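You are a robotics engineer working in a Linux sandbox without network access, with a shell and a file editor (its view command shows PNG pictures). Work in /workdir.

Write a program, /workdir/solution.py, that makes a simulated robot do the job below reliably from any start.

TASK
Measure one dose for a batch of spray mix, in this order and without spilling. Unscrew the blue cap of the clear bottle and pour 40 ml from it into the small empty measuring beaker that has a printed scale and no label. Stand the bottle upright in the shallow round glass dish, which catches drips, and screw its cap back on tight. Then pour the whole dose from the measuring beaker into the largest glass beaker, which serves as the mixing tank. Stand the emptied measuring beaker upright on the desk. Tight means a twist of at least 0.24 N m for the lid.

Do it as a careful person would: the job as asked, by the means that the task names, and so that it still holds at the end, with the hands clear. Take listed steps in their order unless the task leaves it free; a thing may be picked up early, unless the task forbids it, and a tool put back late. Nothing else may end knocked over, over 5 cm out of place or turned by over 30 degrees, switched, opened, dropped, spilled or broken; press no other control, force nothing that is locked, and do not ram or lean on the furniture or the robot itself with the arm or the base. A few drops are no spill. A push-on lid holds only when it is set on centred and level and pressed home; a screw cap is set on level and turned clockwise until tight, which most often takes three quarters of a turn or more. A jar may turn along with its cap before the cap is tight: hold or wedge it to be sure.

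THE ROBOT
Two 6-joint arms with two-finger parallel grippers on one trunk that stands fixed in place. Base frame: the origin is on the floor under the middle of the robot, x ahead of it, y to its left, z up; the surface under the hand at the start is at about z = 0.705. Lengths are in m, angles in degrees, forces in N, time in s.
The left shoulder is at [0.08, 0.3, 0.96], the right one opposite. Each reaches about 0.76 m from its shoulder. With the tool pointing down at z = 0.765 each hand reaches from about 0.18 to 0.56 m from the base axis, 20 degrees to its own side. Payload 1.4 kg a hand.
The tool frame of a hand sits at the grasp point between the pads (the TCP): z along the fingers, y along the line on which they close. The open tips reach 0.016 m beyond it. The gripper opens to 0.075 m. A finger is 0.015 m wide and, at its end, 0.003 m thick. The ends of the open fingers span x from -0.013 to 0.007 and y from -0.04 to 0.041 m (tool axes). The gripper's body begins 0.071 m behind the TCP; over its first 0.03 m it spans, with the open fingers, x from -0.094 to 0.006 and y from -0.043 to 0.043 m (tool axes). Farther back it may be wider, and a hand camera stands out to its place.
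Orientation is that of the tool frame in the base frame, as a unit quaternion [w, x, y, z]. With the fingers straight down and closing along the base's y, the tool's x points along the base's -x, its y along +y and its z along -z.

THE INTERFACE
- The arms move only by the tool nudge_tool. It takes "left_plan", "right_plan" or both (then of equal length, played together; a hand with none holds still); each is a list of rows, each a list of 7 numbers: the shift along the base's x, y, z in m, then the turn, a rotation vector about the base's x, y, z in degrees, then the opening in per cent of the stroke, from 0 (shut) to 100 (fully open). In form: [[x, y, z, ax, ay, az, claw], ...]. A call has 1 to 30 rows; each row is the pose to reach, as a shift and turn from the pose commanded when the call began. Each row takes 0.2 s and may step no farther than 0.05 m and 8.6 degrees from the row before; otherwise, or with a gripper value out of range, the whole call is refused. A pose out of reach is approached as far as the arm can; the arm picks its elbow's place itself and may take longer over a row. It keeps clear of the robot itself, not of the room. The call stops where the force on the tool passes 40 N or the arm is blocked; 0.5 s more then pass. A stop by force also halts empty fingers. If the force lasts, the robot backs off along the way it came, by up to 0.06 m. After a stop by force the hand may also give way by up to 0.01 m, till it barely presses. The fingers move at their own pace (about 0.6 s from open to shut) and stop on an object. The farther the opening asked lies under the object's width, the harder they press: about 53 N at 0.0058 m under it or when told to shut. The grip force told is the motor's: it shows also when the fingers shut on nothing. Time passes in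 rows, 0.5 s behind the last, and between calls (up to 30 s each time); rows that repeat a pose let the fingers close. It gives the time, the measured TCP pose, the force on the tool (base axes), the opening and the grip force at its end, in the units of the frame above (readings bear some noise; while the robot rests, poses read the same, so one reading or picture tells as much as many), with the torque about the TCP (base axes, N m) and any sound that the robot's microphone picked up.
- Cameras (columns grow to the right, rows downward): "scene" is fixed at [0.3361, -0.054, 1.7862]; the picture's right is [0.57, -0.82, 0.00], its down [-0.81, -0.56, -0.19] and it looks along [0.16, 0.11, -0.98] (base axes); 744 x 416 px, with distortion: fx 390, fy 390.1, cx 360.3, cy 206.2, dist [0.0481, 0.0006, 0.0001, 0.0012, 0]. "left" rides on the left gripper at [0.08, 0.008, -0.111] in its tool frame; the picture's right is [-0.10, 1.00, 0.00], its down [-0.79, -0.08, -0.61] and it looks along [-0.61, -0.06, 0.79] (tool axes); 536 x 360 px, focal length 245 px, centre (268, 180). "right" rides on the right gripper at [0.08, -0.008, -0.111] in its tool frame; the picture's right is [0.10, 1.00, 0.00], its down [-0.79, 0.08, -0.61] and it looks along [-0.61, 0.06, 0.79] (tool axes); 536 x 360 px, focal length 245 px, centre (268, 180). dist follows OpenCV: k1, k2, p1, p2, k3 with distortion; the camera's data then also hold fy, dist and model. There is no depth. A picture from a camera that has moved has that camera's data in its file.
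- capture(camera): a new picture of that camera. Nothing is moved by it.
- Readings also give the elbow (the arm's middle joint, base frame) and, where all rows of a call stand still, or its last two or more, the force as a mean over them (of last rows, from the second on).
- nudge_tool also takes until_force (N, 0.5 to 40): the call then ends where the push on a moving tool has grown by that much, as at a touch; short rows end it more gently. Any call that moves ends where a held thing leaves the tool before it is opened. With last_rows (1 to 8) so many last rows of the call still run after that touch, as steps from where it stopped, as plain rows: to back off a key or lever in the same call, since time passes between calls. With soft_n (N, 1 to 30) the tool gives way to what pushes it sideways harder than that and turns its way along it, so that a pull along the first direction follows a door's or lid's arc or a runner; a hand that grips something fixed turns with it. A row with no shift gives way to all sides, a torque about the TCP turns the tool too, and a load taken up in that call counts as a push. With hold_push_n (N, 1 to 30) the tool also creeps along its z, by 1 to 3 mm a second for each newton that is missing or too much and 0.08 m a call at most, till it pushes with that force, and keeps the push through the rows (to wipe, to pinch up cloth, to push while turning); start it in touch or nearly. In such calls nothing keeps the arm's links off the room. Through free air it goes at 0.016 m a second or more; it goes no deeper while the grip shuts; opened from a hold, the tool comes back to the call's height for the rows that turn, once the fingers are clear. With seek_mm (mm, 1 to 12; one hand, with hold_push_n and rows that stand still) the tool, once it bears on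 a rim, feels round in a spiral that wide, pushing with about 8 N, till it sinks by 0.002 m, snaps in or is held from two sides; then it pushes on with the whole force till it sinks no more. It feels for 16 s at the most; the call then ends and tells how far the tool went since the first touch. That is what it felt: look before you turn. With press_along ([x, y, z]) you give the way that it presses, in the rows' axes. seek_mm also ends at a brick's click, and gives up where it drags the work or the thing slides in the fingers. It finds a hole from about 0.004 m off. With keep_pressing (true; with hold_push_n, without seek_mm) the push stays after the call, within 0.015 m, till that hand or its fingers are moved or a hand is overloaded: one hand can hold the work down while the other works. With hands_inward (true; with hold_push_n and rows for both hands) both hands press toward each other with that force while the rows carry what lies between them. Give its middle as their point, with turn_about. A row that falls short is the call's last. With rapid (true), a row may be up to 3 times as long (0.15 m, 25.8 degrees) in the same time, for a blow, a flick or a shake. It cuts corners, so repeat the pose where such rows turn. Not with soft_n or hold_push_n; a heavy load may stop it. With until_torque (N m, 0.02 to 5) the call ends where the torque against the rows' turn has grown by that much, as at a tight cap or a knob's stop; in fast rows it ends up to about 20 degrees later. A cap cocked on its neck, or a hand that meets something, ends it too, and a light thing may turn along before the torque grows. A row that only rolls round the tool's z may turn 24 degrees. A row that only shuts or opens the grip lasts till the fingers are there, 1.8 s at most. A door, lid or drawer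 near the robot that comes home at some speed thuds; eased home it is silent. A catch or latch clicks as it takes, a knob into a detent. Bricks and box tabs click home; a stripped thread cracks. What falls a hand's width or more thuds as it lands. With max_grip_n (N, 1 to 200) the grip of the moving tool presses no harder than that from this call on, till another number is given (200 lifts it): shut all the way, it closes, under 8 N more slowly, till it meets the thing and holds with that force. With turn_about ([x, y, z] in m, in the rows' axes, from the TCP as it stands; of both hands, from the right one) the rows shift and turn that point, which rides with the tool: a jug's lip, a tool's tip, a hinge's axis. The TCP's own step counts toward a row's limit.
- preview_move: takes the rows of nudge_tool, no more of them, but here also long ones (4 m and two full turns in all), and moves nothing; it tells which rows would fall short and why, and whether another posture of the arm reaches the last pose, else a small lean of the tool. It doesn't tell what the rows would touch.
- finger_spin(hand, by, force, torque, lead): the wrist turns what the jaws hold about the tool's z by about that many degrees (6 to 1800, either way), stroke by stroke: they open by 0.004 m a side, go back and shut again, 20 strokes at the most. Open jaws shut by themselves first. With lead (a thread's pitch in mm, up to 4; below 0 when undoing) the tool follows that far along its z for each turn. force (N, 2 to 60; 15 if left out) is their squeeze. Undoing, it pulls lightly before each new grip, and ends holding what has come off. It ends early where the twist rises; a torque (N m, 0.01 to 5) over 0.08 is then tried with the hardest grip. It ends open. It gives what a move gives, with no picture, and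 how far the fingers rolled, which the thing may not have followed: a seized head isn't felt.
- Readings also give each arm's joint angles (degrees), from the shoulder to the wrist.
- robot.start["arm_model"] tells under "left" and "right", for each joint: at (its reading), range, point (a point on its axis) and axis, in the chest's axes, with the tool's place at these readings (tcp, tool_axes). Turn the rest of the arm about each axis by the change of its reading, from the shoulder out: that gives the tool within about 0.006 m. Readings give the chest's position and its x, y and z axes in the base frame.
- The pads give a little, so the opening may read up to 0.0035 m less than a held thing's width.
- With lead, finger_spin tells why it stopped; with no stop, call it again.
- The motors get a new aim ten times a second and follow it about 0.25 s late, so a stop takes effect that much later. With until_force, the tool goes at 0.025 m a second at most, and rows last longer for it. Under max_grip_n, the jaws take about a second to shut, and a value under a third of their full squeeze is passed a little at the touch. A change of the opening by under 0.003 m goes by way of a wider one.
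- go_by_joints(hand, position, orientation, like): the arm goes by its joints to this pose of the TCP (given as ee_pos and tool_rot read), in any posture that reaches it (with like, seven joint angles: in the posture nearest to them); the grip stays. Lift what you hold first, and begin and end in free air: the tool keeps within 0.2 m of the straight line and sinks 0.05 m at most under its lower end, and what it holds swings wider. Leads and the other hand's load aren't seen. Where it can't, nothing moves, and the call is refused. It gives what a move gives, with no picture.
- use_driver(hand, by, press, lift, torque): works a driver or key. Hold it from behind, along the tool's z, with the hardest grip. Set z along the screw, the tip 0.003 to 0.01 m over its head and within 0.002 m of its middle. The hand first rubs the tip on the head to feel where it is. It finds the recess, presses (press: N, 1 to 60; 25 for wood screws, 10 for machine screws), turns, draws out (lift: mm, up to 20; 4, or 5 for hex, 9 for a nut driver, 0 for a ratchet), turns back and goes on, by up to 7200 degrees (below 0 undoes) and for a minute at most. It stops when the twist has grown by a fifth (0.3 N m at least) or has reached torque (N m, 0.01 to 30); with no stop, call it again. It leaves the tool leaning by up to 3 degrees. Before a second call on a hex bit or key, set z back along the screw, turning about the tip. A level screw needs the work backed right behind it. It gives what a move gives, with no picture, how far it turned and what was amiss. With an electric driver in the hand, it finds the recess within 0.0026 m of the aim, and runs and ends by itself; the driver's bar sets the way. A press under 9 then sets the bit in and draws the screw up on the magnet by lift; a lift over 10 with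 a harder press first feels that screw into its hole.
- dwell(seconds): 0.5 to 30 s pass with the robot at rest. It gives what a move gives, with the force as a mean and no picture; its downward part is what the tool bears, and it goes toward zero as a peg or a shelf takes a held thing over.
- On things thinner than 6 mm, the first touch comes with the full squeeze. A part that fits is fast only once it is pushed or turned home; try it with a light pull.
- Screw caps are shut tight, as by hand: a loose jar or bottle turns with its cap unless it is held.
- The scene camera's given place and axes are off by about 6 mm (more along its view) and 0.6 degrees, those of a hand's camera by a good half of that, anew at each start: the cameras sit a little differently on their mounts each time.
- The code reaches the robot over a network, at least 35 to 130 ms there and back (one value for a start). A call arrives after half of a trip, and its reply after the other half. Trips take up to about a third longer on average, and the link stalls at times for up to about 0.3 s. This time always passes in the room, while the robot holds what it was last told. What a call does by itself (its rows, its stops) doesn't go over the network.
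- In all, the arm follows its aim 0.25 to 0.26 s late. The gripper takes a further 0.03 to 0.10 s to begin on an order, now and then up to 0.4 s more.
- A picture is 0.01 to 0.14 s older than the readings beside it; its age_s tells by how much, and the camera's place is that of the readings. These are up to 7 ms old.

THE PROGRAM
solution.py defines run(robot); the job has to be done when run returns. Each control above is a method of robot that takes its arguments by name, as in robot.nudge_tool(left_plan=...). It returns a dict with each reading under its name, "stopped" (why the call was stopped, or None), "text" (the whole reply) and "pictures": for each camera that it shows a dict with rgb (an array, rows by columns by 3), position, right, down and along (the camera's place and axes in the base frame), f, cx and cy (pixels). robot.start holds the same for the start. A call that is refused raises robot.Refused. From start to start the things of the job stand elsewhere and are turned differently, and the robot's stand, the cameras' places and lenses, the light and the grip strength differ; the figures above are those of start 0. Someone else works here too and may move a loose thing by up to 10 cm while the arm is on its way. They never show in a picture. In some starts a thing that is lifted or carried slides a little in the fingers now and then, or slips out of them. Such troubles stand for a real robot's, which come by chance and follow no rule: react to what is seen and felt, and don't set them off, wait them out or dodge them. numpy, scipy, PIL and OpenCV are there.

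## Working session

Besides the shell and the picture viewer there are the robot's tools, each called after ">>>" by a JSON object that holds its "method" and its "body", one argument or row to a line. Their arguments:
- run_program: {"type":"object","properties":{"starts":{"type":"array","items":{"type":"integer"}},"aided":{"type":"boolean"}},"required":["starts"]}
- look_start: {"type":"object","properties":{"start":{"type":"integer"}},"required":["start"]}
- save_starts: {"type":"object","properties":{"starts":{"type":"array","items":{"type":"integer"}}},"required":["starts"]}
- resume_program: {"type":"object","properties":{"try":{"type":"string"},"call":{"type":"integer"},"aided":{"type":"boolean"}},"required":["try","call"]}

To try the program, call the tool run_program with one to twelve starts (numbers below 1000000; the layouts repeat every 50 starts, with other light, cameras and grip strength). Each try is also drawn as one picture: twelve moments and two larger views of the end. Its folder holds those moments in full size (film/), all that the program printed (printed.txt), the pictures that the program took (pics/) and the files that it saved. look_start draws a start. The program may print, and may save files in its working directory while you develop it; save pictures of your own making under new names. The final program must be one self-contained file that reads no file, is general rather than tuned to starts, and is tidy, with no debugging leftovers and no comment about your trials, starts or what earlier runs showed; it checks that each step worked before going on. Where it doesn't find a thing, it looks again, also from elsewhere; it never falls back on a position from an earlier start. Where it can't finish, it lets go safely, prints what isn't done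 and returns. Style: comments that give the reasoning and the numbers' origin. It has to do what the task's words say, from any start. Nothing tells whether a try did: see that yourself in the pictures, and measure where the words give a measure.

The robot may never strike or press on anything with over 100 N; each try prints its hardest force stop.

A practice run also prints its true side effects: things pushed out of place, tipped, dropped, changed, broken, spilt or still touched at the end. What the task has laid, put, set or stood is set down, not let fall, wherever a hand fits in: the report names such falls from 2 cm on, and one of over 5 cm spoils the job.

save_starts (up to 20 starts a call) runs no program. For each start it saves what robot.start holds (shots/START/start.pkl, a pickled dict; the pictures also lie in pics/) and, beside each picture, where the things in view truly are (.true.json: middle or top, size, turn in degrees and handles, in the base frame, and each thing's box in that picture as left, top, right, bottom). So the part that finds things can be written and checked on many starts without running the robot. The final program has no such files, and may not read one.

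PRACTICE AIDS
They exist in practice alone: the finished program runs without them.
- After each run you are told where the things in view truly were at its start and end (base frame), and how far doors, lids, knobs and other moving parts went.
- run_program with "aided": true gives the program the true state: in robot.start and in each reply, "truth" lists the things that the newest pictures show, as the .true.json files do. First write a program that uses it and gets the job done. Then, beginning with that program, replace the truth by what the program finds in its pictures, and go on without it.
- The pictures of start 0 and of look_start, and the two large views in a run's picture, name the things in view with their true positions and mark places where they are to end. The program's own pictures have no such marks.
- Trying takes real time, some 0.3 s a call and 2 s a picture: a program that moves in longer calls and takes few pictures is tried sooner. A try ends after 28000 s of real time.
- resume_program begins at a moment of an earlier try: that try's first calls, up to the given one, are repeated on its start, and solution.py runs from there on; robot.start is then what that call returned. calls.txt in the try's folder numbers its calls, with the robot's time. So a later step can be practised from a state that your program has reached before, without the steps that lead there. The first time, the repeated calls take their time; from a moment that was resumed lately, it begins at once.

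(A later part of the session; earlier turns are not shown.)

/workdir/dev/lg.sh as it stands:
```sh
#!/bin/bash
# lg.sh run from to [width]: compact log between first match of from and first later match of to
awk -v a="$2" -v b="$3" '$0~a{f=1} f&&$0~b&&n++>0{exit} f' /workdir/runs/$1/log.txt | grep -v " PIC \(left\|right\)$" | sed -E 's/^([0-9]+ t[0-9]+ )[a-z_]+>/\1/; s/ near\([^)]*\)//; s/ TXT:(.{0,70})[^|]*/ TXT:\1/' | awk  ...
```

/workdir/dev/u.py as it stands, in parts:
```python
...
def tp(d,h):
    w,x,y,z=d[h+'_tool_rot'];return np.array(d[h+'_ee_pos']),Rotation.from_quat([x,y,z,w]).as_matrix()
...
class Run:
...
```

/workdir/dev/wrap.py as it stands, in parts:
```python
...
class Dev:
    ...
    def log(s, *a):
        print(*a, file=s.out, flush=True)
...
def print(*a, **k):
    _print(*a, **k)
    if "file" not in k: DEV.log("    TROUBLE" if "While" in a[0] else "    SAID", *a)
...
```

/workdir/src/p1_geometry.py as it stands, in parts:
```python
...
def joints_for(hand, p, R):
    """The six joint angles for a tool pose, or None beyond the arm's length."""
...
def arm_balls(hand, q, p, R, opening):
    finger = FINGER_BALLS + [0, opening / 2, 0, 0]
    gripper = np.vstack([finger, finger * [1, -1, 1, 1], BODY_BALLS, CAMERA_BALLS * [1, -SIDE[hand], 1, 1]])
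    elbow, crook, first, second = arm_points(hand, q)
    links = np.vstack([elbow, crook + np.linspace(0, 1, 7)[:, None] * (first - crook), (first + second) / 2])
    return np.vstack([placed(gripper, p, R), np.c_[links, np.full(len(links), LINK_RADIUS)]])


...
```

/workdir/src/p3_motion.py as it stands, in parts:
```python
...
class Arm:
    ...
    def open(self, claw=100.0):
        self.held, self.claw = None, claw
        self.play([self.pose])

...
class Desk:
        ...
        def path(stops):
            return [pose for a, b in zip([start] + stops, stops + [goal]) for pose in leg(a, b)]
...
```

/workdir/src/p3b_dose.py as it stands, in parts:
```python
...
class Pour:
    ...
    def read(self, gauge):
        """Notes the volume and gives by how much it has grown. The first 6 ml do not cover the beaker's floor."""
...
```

View /workdir/pics/z.png

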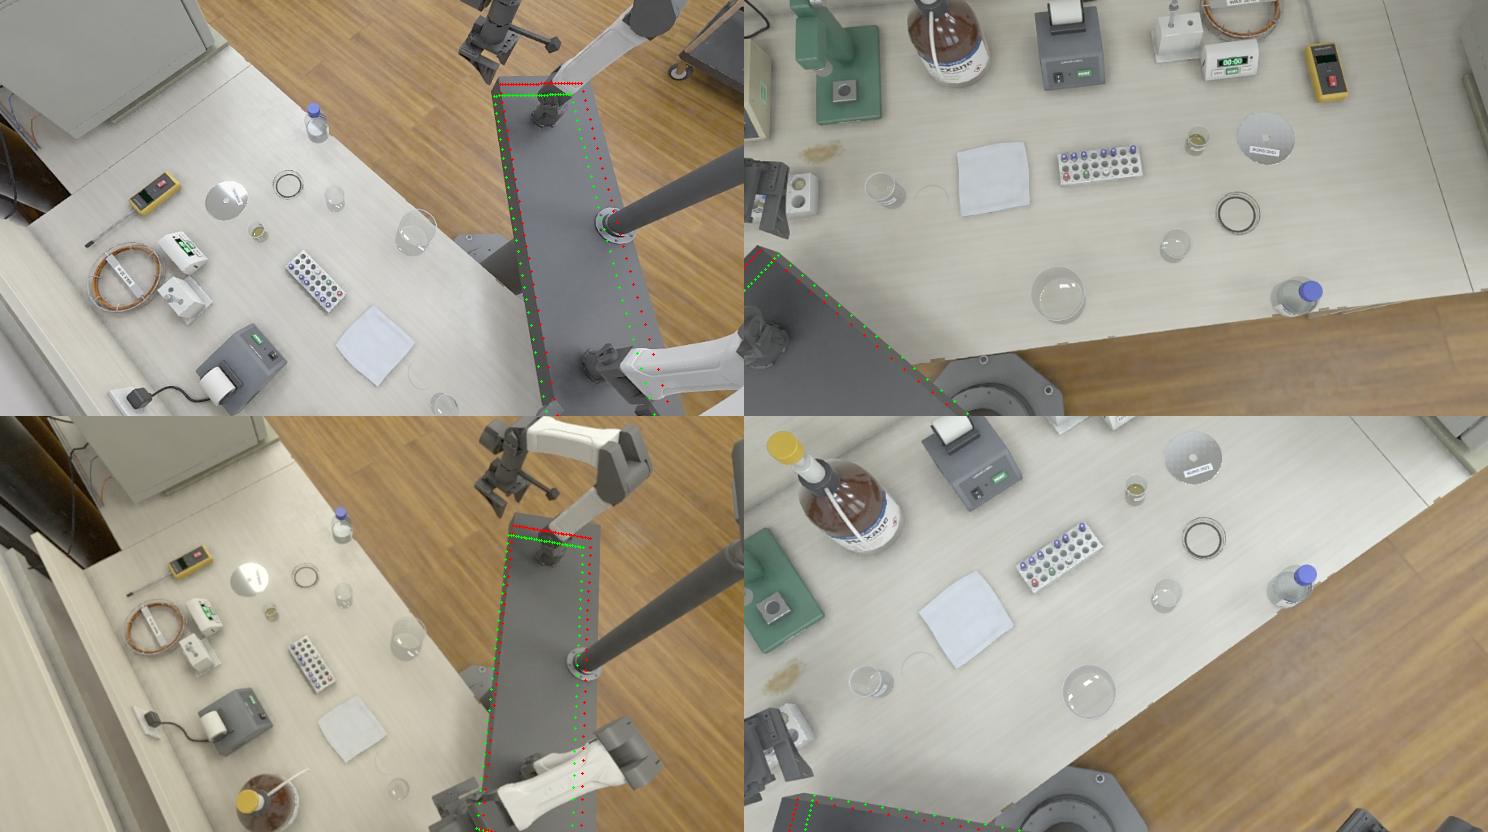

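```bash
cd /workdir; cat > dev/k6.py <<'E'
import sys,re,glob,os;a=sys.argv[1:];sys.argv=['x']
exec(open('/workdir/dev/u.py').read())
np.set_printoptions(precision=3,suppress=True)
def beam(B):
    x,y,z,rr=B.T;d=np.array([x-0.16,np.abs(y)-0.44,z-0.855])
    return np.where(d.max(0)>0,np.linalg.norm(np.maximum(d,0),axis=0),d.max(0))-rr
for r in sorted(os.listdir('runs')):
    if r<'023' or not os.path.exists('runs/%s/rec.pkl'%r): continue
    try: R=Run(r)
    except Exception as e: continue
    free=(1,);stop=[]
    for k,c in enumerate(R.calls):
        if not c or c[0]!='nudge_tool': continue
        for h in ('left','right'):
            if h+'_plan' not in c[1]: continue
            p,Rm=tp(c[2],h);q=joints_for(h,p,Rm)
            if q is None: continue
            g=beam(arm_balls(h,q,p,Rm,c[2][h+'_opening']));i=g.argmin()
            if "would meet the robot" in c[2]['text']: stop.append(round(1000*g[i]))
            elif g[i]<free[0]: free=(g[i],k,h,i,R.log[k].split()[2][-30:])
    print(r,'%.0f'%(1000*free[0]),free[1:],sorted(set(stop)),flush=True)
E
python dev/k6.py
```

```text
023_start20 52 (269, 'left', np.int64(0), 'return_dish>travel') []
023_start21 58 (1, 'right', np.int64(6), 'survey') []
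023_start22 44 (148, 'right', np.int64(10), 'stand_in_dish>approach>wait') []
023_start23 54 (230, 'left', np.int64(0), 'return_dish>travel') []
023_start24 26 (137, 'right', np.int64(11), 'stand_in_dish>approach>wait') []
023_start25 56 (328, 'left', np.int64(6), 'empty_beaker>approach>wait') []
023_start26 59 (1, 'right', np.int64(6), 'survey') []
023_start27 42 (44, 'left', np.int64(31), 'uncap>unscrew>regrip_cap>open') []
023_start28 7 (148, 'right', np.int64(24), 'stand_in_dish>approach>wait') [7]
023_start29 58 (1, 'right', np.int64(6), 'survey') []
023_start30 59 (1, 'right', np.int64(6), 'survey') []
023_start31 59 (1, 'right', np.int64(6), 'survey') []
024_start52 56 (259, 'left', np.int64(0), 'return_dish>travel') [-1]
024_start81 58 (22, 'left', np.int64(0), 'draw_back>open') []
025_start131 54 (100, 'left', np.int64(31), 'pour_dose>approach>settle') []
025_start216 59 (1, 'left', np.int64(0), 'survey') []
025_start271 59 (1, 'left', np.int64(0), 'survey') []
025_start44 58 (8, 'right', np.int64(6), 'survey>search_by_hand>travel') []
025_start45 38 (297, 'left', np.int64(31), 'aker>take_beaker>approach>wait') []
025_start46 58 (240, 'left', np.int64(0), 'return_dish>travel') []
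025_start47 48 (337, 'left', np.int64(31), 'empty_beaker') []
025_start48 59 (1, 'right', np.int64(6), 'survey') []
025_start49 57 (1, 'left', np.int64(0), 'survey') []
025_start73 55 (238, 'left', np.int64(0), 'return_dish>travel') []
025_start77 46 (327, 'left', np.int64(6), 'empty_beaker>approach>settle') []
025_start79 59 (1, 'right', np.int64(6), 'survey') []
028_start94 5 (180, 'left', np.int64(31), 'pour_dose>approach>wait') []
029_start144 4 (505, 'left', np.int64(10), 'er>take_beaker>approach>travel') []
029_start194 4 (164, 'left', np.int64(31), 'pour_dose>approach>settle') []
029_start244 -12 (188, 'right', np.int64(31), 'pour_dose>meter>tip_to') [-11, -5, -4, -1, 0, 1]
029_start294 1 (169, 'left', np.int64(31), 'pour_dose>approach>wait') [1]
029_start344 -7 (218, 'right', np.int64(31), 'pour_dose>meter>tip_to') [2, 3, 4, 5, 6, 7, 8]
029_start44 -20 (250, 'left', np.int64(31), 't_aside>let_go>withdraw>settle') [-13, -12, -11, -10]
```

```bash
cd /workdir; dev/lg.sh 029_start294 "pour_dose>approach" "meter" 300 | head -20; dev/lg.sh 029_start294 stand_in_dish give_up 260 | head -30; echo; grep -n "TROUBLE" -B6 runs/029_start144/log.txt | cut -c1-260 | grep -v "PIC" | head -70
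```

```text
167 t219 approach>travel L11 d(-214,304,-85) r(4,5,9) c0 ->(301,275,821) F(4,-1,-0) M(0,8,8) o31.9  TXT:left hand out of reach, approached as far as the arm can: row 11 (row |L(297,276,822) t2 y18
168 t220 approach>settle L1 d(-8,4,-10) r(0,0,0) c0 ->(301,275,821) F(4,-1,0) M(3,5,6) o31.9  TXT:left hand out of reach, approached as far as the arm can: row 1 (row 1
169 t222 approach>wait L3 d(0,0,0) r(0,0,0) c0 ->(301,275,820) F(3,-0,-1) M(4,4,7) o31.9  {find beaker r0.03 -> 0.62 (279.7,202.6,705.5) axis(1,-1)} {__init__ q0.99}
171 t224 lift>settle R4 d(0,0,35) r(0,0,0) c0 ->(522,-36,793) F(2,-1,-4) M(13,-6,1) o63.4  |B(526,-45,791) t4 y80
172 t225 lift>settle R2 d(4,2,16) r(1,-1,0) c0 ->(524,-36,804) F(7,-0,-7) M(2,2,2) o63.4  |B(528,-44,801) t4 y80
173 t230 travel R19 d(-159,240,9) r(2,0,25) c0 ->(373,203,823) F(-8,-6,-1) M(5,-8,0) o63.4  |B(382,192,817) t3 y104 {fit_ring -> (373.6,200.2,872.1) ax(-2,1,57)}
175 t232 meter>aim>tip_to R7 d(-0,0,-5) r(-0,-35,-0) c0 ->(368,200,804) F(10,8,-8) M(4,20,9) o63.5  |B(378,188,792) t32 y106 {tip_to 35.0 read 34.50}



23-20 t57 fetch_beaker>stand_beaker>put_down>lower_to_touch>settle R4 d(0,0,-28) r(0,0,0) c0 ->(254,230,790) F(-1,-6,8) M(-22,13,3) o52.3  |b(262,214,742) t1 y9
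24-21 t59 fetch_beaker>stand_beaker>put_down>lower_to_touch>settle R4 d(-4,-14,-27) r(-5,2,-1) c0 ->(255,236,789) F(-2,-4,10) M(-14,15,4) o52.3  |b(263,217,743) t6 y9
25-22 t59 fetch_beaker>stand_beaker>put_down>lower_to_touch R1 d(-5,-20,-6) r(-5,2,-1) c0 ->(255,232,788) F(2,3,4) M(11,12,1) o52.5  |b(263,215,742) t2 y9
26-23 t60 fetch_beaker>stand_beaker>put_down>lower_to_touch R1 d(-4,-15,-6) r(-3,1,-0) c0 ->(255,226,787) F(2,4,6) M(-2,16,3) o52.5  |b(262,211,741) t0 y8
27-24 t61 fetch_beaker>stand_beaker>put_down>lower_to_touch R1 d(-4,-10,-6) r(-1,1,0) c0 ->(254,222,786) F(2,5,5) M(13,14,-1) o52.5  |b(261,208,741) t1 y8
28-25 t62 fetch_beaker>stand_beaker>put_down>lower_to_touch R1 d(-3,-5,-6) r(-1,1,0) c0 ->(255,227,794) F(0,1,-1) M(11,-6,0) o52.5  STOP:stopped in row 1 (right hand): the arm was blocked; the commanded pose is now the measured one TXT:stops so far: 1 stopped 
29:    TROUBLE While trying to get the measuring beaker within reach: the right arm was stopped: stopped in row 1 (right hand): the arm was blocked; the commanded pose is now the measured one
--
32-28 t65 fetch_beaker>stand_beaker>carry>settle R1 d(-1,-4,-2) r(-1,0,-0) c0 ->(251,216,790) F(3,6,-4) M(16,-2,8) o52.5  TXT:stops so far: 1 |b(257,198,742) t2 y9
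33-29 t66 fetch_beaker>stand_beaker>put_down>lower_to_touch>settle R4 d(0,0,-27) r(0,0,0) c0 ->(253,224,789) F(-2,-4,8) M(-23,11,1) o52.5  TXT:stops so far: 1 |b(260,208,741) t1 y9
34-30 t68 fetch_beaker>stand_beaker>put_down>lower_to_touch>settle R4 d(-3,-9,-25) r(-3,1,-0) c0 ->(256,235,789) F(-1,-4,11) M(-23,10,-2) o52.5  TXT:stops so far: 1 |b(262,215,744) t8 y9
35-31 t68 fetch_beaker>stand_beaker>put_down>lower_to_touch R1 d(-6,-19,-6) r(-5,2,-0) c0 ->(255,230,788) F(-0,-1,7) M(17,10,6) o52.6  TXT:stops so far: 1 |b(262,212,743) t5 y9
36-32 t69 fetch_beaker>stand_beaker>put_down>lower_to_touch R1 d(-5,-14,-6) r(-3,1,-0) c0 ->(253,225,786) F(2,4,9) M(4,16,7) o52.5  TXT:stops so far: 1 |b(261,210,741) t0 y9
37-33 t71 fetch_beaker>stand_beaker>put_down>lower_to_touch R1 d(-3,-9,-6) r(-1,0,0) c0 ->(255,228,793) F(1,2,-1) M(14,-10,1) o52.5  STOP:stopped in row 1 (right hand): the arm was blocked; the commanded pose is now the measured one TXT:stops so far: 2 stopped
38:    TROUBLE While trying to get the measuring beaker within reach: the right arm was stopped: stopped in row 1 (right hand): the arm was blocked; the commanded pose is now the measured one
--
41-36 t73 fetch_beaker>stand_beaker>carry>settle R1 d(-2,-6,-2) r(-1,0,-0) c0 ->(250,215,790) F(2,6,-2) M(-1,4,5) o52.5  TXT:stops so far: 2 |b(255,196,742) t3 y9
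42-37 t75 fetch_beaker>stand_beaker>put_down>lower_to_touch>settle R4 d(0,0,-27) r(0,0,0) c0 ->(252,222,788) F(-2,-6,10) M(-27,6,4) o52.5  TXT:stops so far: 2 |b(259,205,741) t1 y9
43-38 t76 fetch_beaker>stand_beaker>put_down>lower_to_touch>settle R4 d(-2,-7,-25) r(-3,1,-0) c0 ->(256,233,788) F(-1,-4,10) M(-20,13,-1) o52.5  TXT:stops so far: 2 |b(261,212,745) t10 y9
44-39 t77 fetch_beaker>stand_beaker>put_down>lower_to_touch R1 d(-6,-18,-6) r(-5,1,-0) c0 ->(255,230,788) F(0,3,7) M(10,8,-3) o52.5  TXT:stops so far: 2 |b(260,211,744) t8 y9
45-40 t78 fetch_beaker>stand_beaker>put_down>lower_to_touch R1 d(-5,-15,-6) r(-4,1,-0) c0 ->(251,222,786) F(2,3,7) M(7,12,4) o53.2  TXT:stops so far: 2 |b(259,206,741) t1 y8
46-41 t79 fetch_beaker>stand_beaker>put_down>lower_to_touch R1 d(-1,-7,-6) r(-1,1,0) c0 ->(255,226,793) F(-0,0,-0) M(9,-6,0) o52.7  STOP:stopped in row 1 (right hand): the arm was blocked; the commanded pose is now the measured one TXT:stops so far: 3 stopped 
47:    TROUBLE While trying to get the measuring beaker within reach: the right arm was stopped: stopped in row 1 (right hand): the arm was blocked; the commanded pose is now the measured one
--
485-332 t422 recap>screw_tight>regrip_cap>grip_cap>settle L1 d(-2,-11,-3) r(-0,0,-1) c72 ->(541,-50,848) F(-5,12,4) M(-85,2,-17) o53.8  TXT:left hand out of reach, approached as far as the arm can: row 1 (row 1: the arm would meet the other arm; short by 0.012
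486-333 t423 recap>screw_tight>regrip_cap>grip_cap>settle L1 d(-2,-11,-3) r(-0,0,-1) c72 ->(541,-50,848) F(-4,12,3) M(-86,3,-20) o53.8  TXT:left hand out of reach, approached as far as the arm can: row 1 (row 1: the arm would meet the other arm; short by 0.011
488-    cap_from_side near(539.2,-60.6,841.0) -> (539.1,-61.0,841.0)
489-335 t424 recap>screw_tight>regrip_cap>grip_cap>settle L1 d(-2,-11,-3) r(-0,0,-1) c72 ->(541,-50,848) F(-6,12,4) M(-87,4,-18) o53.8  TXT:left hand out of reach, approached as far as the arm can: row 1 (row 1: the arm would meet the other arm; short by 0.011
490-336 t425 recap>screw_tight>regrip_cap>grip_cap>settle L1 d(-2,-11,-3) r(-0,0,-1) c72 ->(541,-50,848) F(-5,12,4) M(-85,4,-21) o53.8  TXT:left hand out of reach, approached as far as the arm can: row 1 (row 1: the arm would meet the other arm; short by 0.013
491:    TROUBLE While trying to screw the cap on tight: the left hand does not come to rest round the cap
--
535-372 t456 recap>screw_tight>regrip_cap>twist L3 d(6,-9,36) r(0,-0,18) c72 ->(530,-43,817) F(1,4,-0) M(-78,-74,-46) o54.6  TXT:stops so far: 3 |B(529,-32,782) t6 y50 |L(533,-38,844) t6 y176
536-373 t457 recap>screw_tight>regrip_cap>twist L4 d(4,-8,27) r(-0,-0,31) c72 ->(519,-40,828) F(-10,10,-3) M(-52,-118,-39) o54.0  TXT:stops so far: 3 |B(531,-39,781) t9 y48 |L(539,-45,843) t9 y173
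538-    cap_from_side near(534.5,-46.8,835.8) -> (544.3,-52.4,845.1)
539-375 t459 recap>screw_tight>regrip_cap>grip_cap>settle L4 d(25,-13,21) r(-10,-7,2) c72 ->(527,-42,827) F(-7,4,-1) M(26,-58,-25) o54.8  TXT:stops so far: 3 |B(534,-41,778) t7 y47 |L(541,-45,840) t7 y173
540-376 t460 recap>screw_tight>regrip_cap>grip_cap>settle L2 d(17,-10,23) r(-5,-4,-0) c72 ->(529,-39,824) F(-1,-1,-0) M(14,0,2) o54.3  STOP:stopped in row 2 (left hand): the arm was blocked (hand on the other arm); the commanded pose is now the measured one TX
541:    TROUBLE While trying to screw the cap on tight: the left arm was stopped: stopped in row 2 (left hand): the arm was blocked (hand on the other arm); the commanded pose is now the measured one
```

```bash
cd /workdir; dev/lg.sh 029_start144 "take_beaker" "put_down" 230 | head -30; dev/lg.sh 029_start194 "take_beaker>shut_on" "let_go" 230 | head -30;  dev/lg.sh 029_start294 "stand_in_dish" "give_up" 230 | head; grep -n "TROUBLE" -B8 runs/029_start294/log.txt | head -30 | cut -c1-200
```

```text
5 t3 take_beaker>glance>scene PIC scene
6 t36 take_beaker>approach>travel R13 d(359,261,-120) r(-8,-56,49) c100 ->(548,-140,810) F(-2,-1,3) M(-3,11,-4) o74.7  |L(671,-349,833) t0 y-46
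7 t37 take_beaker>approach>wait R3 d(0,0,0) r(0,0,0) c100 ->(548,-140,811) F(-3,-1,2) M(-6,3,2) o74.7  {find beaker r0.03 -> 0.54 (615.9,-115.1,714.0) axis(-2,0)}
9 t40 take_beaker>settle R6 d(53,21,-23) r(-0,-2,-0) c100 ->(603,-119,792) F(-5,-3,1) M(9,-9,2) o74.7 
10 t41 take_beaker>settle R1 d(-2,1,-4) r(-1,0,0) c100 ->(601,-118,787) F(-4,-3,2) M(2,7,3) o74.7  {find beaker r0.01 -> 0.56 (611.6,-115.4,712.4) axis(2,-0)}
12 t43 take_beaker>settle R4 d(15,3,-29) r(-0,0,0) c100 ->(615,-115,757) F(-2,-2,2) M(2,5,-4) o74.7 
13 t44 take_beaker>settle R1 d(2,-0,1) r(0,-1,0) c100 ->(617,-114,759) F(-3,-0,2) M(1,6,-4) o74.7 
14 t46 take_beaker>shut_on R1 d(0,0,0) r(0,0,0) c0 ->(618,-113,760) F(-4,-1,3) M(0,2,0) o52.9 max_grip_n=30
15 t47 stand_beaker>carry>lift>settle R4 d(0,0,35) r(0,0,0) c0 ->(616,-114,780) F(3,0,-2) M(7,-10,-1) o52.9  |b(611,-120,760) t2 y-45
16 t48 stand_beaker>carry>lift>settle R2 d(3,1,15) r(0,-1,-0) c0 ->(617,-114,793) F(3,0,-3) M(4,-5,4) o52.9  |b(613,-120,772) t1 y-46
17 t54 stand_beaker>carry>travel R26 d(-367,327,-5) r(0,-0,62) c0 ->(253,208,798) F(-1,-3,2) M(-7,4,-4) o52.3  |b(259,192,748) t3 y8
18 t55 stand_beaker>carry>settle R1 d(-3,6,-9) r(-0,-0,1) c0 ->(251,216,792) F(-2,-5,3) M(-1,5,-6) o52.3  |b(258,199,742) t2 y8
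19 t56 stand_beaker>carry>settle R1 d(-1,-2,-3) r(-1,-0,-0) c0 ->(251,216,791) F(-1,-4,2) M(-20,11,0) o52.3 
20 t57 stand_beaker>put_down>lower_to_touch>settle R4 d(0,0,-28) r(0,0,0) c0 ->(254,230,790) F(-1,-6,8) M(-22,13,3) o52.3  |b(262,214,742) t1 y9


13 t45 take_beaker>shut_on R1 d(0,0,0) r(0,0,0) c0 ->(619,-117,759) F(-2,0,2) M(-7,13,-5) o52.8 max_grip_n=30
14 t47 stand_beaker>carry>lift>settle R4 d(0,0,35) r(0,0,0) c0 ->(616,-117,781) F(4,1,-3) M(2,-5,0) o52.8  |b(612,-122,762) t1 y-45
15 t48 stand_beaker>carry>lift>settle R1 d(3,1,14) r(0,-1,-0) c0 ->(616,-117,791) F(3,2,-4) M(5,-12,0) o52.8  |b(612,-122,771) t1 y-45
16 t53 stand_beaker>carry>travel R25 d(-352,318,-4) r(1,-1,59) c0 ->(270,194,799) F(-2,-4,2) M(-4,6,3) o52.8  |b(277,180,777) t0 y13
17 t54 stand_beaker>carry>settle R1 d(-6,7,-12) r(-0,-0,1) c0 ->(263,201,787) F(-2,-6,3) M(-5,10,0) o52.8  |b(269,187,765) t0 y14
18 t56 stand_beaker>put_down>lower_to_touch>settle R4 d(0,0,-25) r(0,0,0) c0 ->(262,202,763) F(-0,-3,2) M(-5,7,2) o52.8  |b(269,188,741) t0 y14
19 t56 stand_beaker>put_down>lower_to_touch R1 d(0,-1,-6) r(-0,-0,-0) c0 ->(264,206,763) F(-2,-4,3) M(-8,10,-2) o52.8  |b(271,192,741) t1 y14
20 t57 stand_beaker>put_down>lower_to_touch R1 d(-2,-5,-6) r(-1,0,-0) c0 ->(264,206,763) F(-1,-5,2) M(-1,9,0) o52.8 
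21 t58 stand_beaker>put_down>lower_to_touch R1 d(-1,-5,-6) r(-1,0,0) c0 ->(264,205,762) F(-1,-4,4) M(2,12,3) o52.8 
22 t59 stand_beaker>put_down>lower_to_touch R1 d(-1,-5,-6) r(-1,0,0) c0 ->(265,205,762) F(-2,-4,5) M(-5,5,-7) o52.8 
23 t60 stand_beaker>put_down>lower_to_touch>shift R2 d(0,0,19) r(0,0,0) c0 ->(263,200,763) F(2,4,-3) M(16,-1,-2) o52.8  |b(269,186,741) t1 y14
24 t61 stand_beaker>let_go>relax R1 d(3,8,8) r(2,-0,-0) c0 ->(263,199,763) F(2,1,-2) M(12,-3,-5) o52.8 


328-215 t299 pour_dose>meter>watch PIC left
329-    __init__ q0.75
330-    fit_ring near(303.2,204.4,812.9) -> (303.1,204.9,813.4) ax(-56,-8,5)
331-    watch rim(273.5,208.7,789.4)
332-    volume 41.1 
333-216 t303 pour_dose>tip_to R16 d(12,-2,-6) r(0,88,0) c0 ->(363,224,827) F(-6,-5,-0) M(1,-10,-1) o63.5  |B(370,215,815) t3 y104
334-    tip_to 0.0 read 4.04
335-    SAID The measuring beaker holds 41.1 ml.
336:    TROUBLE While trying to stand the bottle in the dish: the right hand has no clear way
337:    TROUBLE While trying to stand the bottle in the dish: the right hand has no clear way
338:    TROUBLE While trying to stand the bottle in the dish: the right hand has no clear way
339:    TROUBLE While trying to stand the bottle in the dish: the right hand has no clear way
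340:    TROUBLE While trying to stand the bottle in the dish: the right hand has no clear way
```

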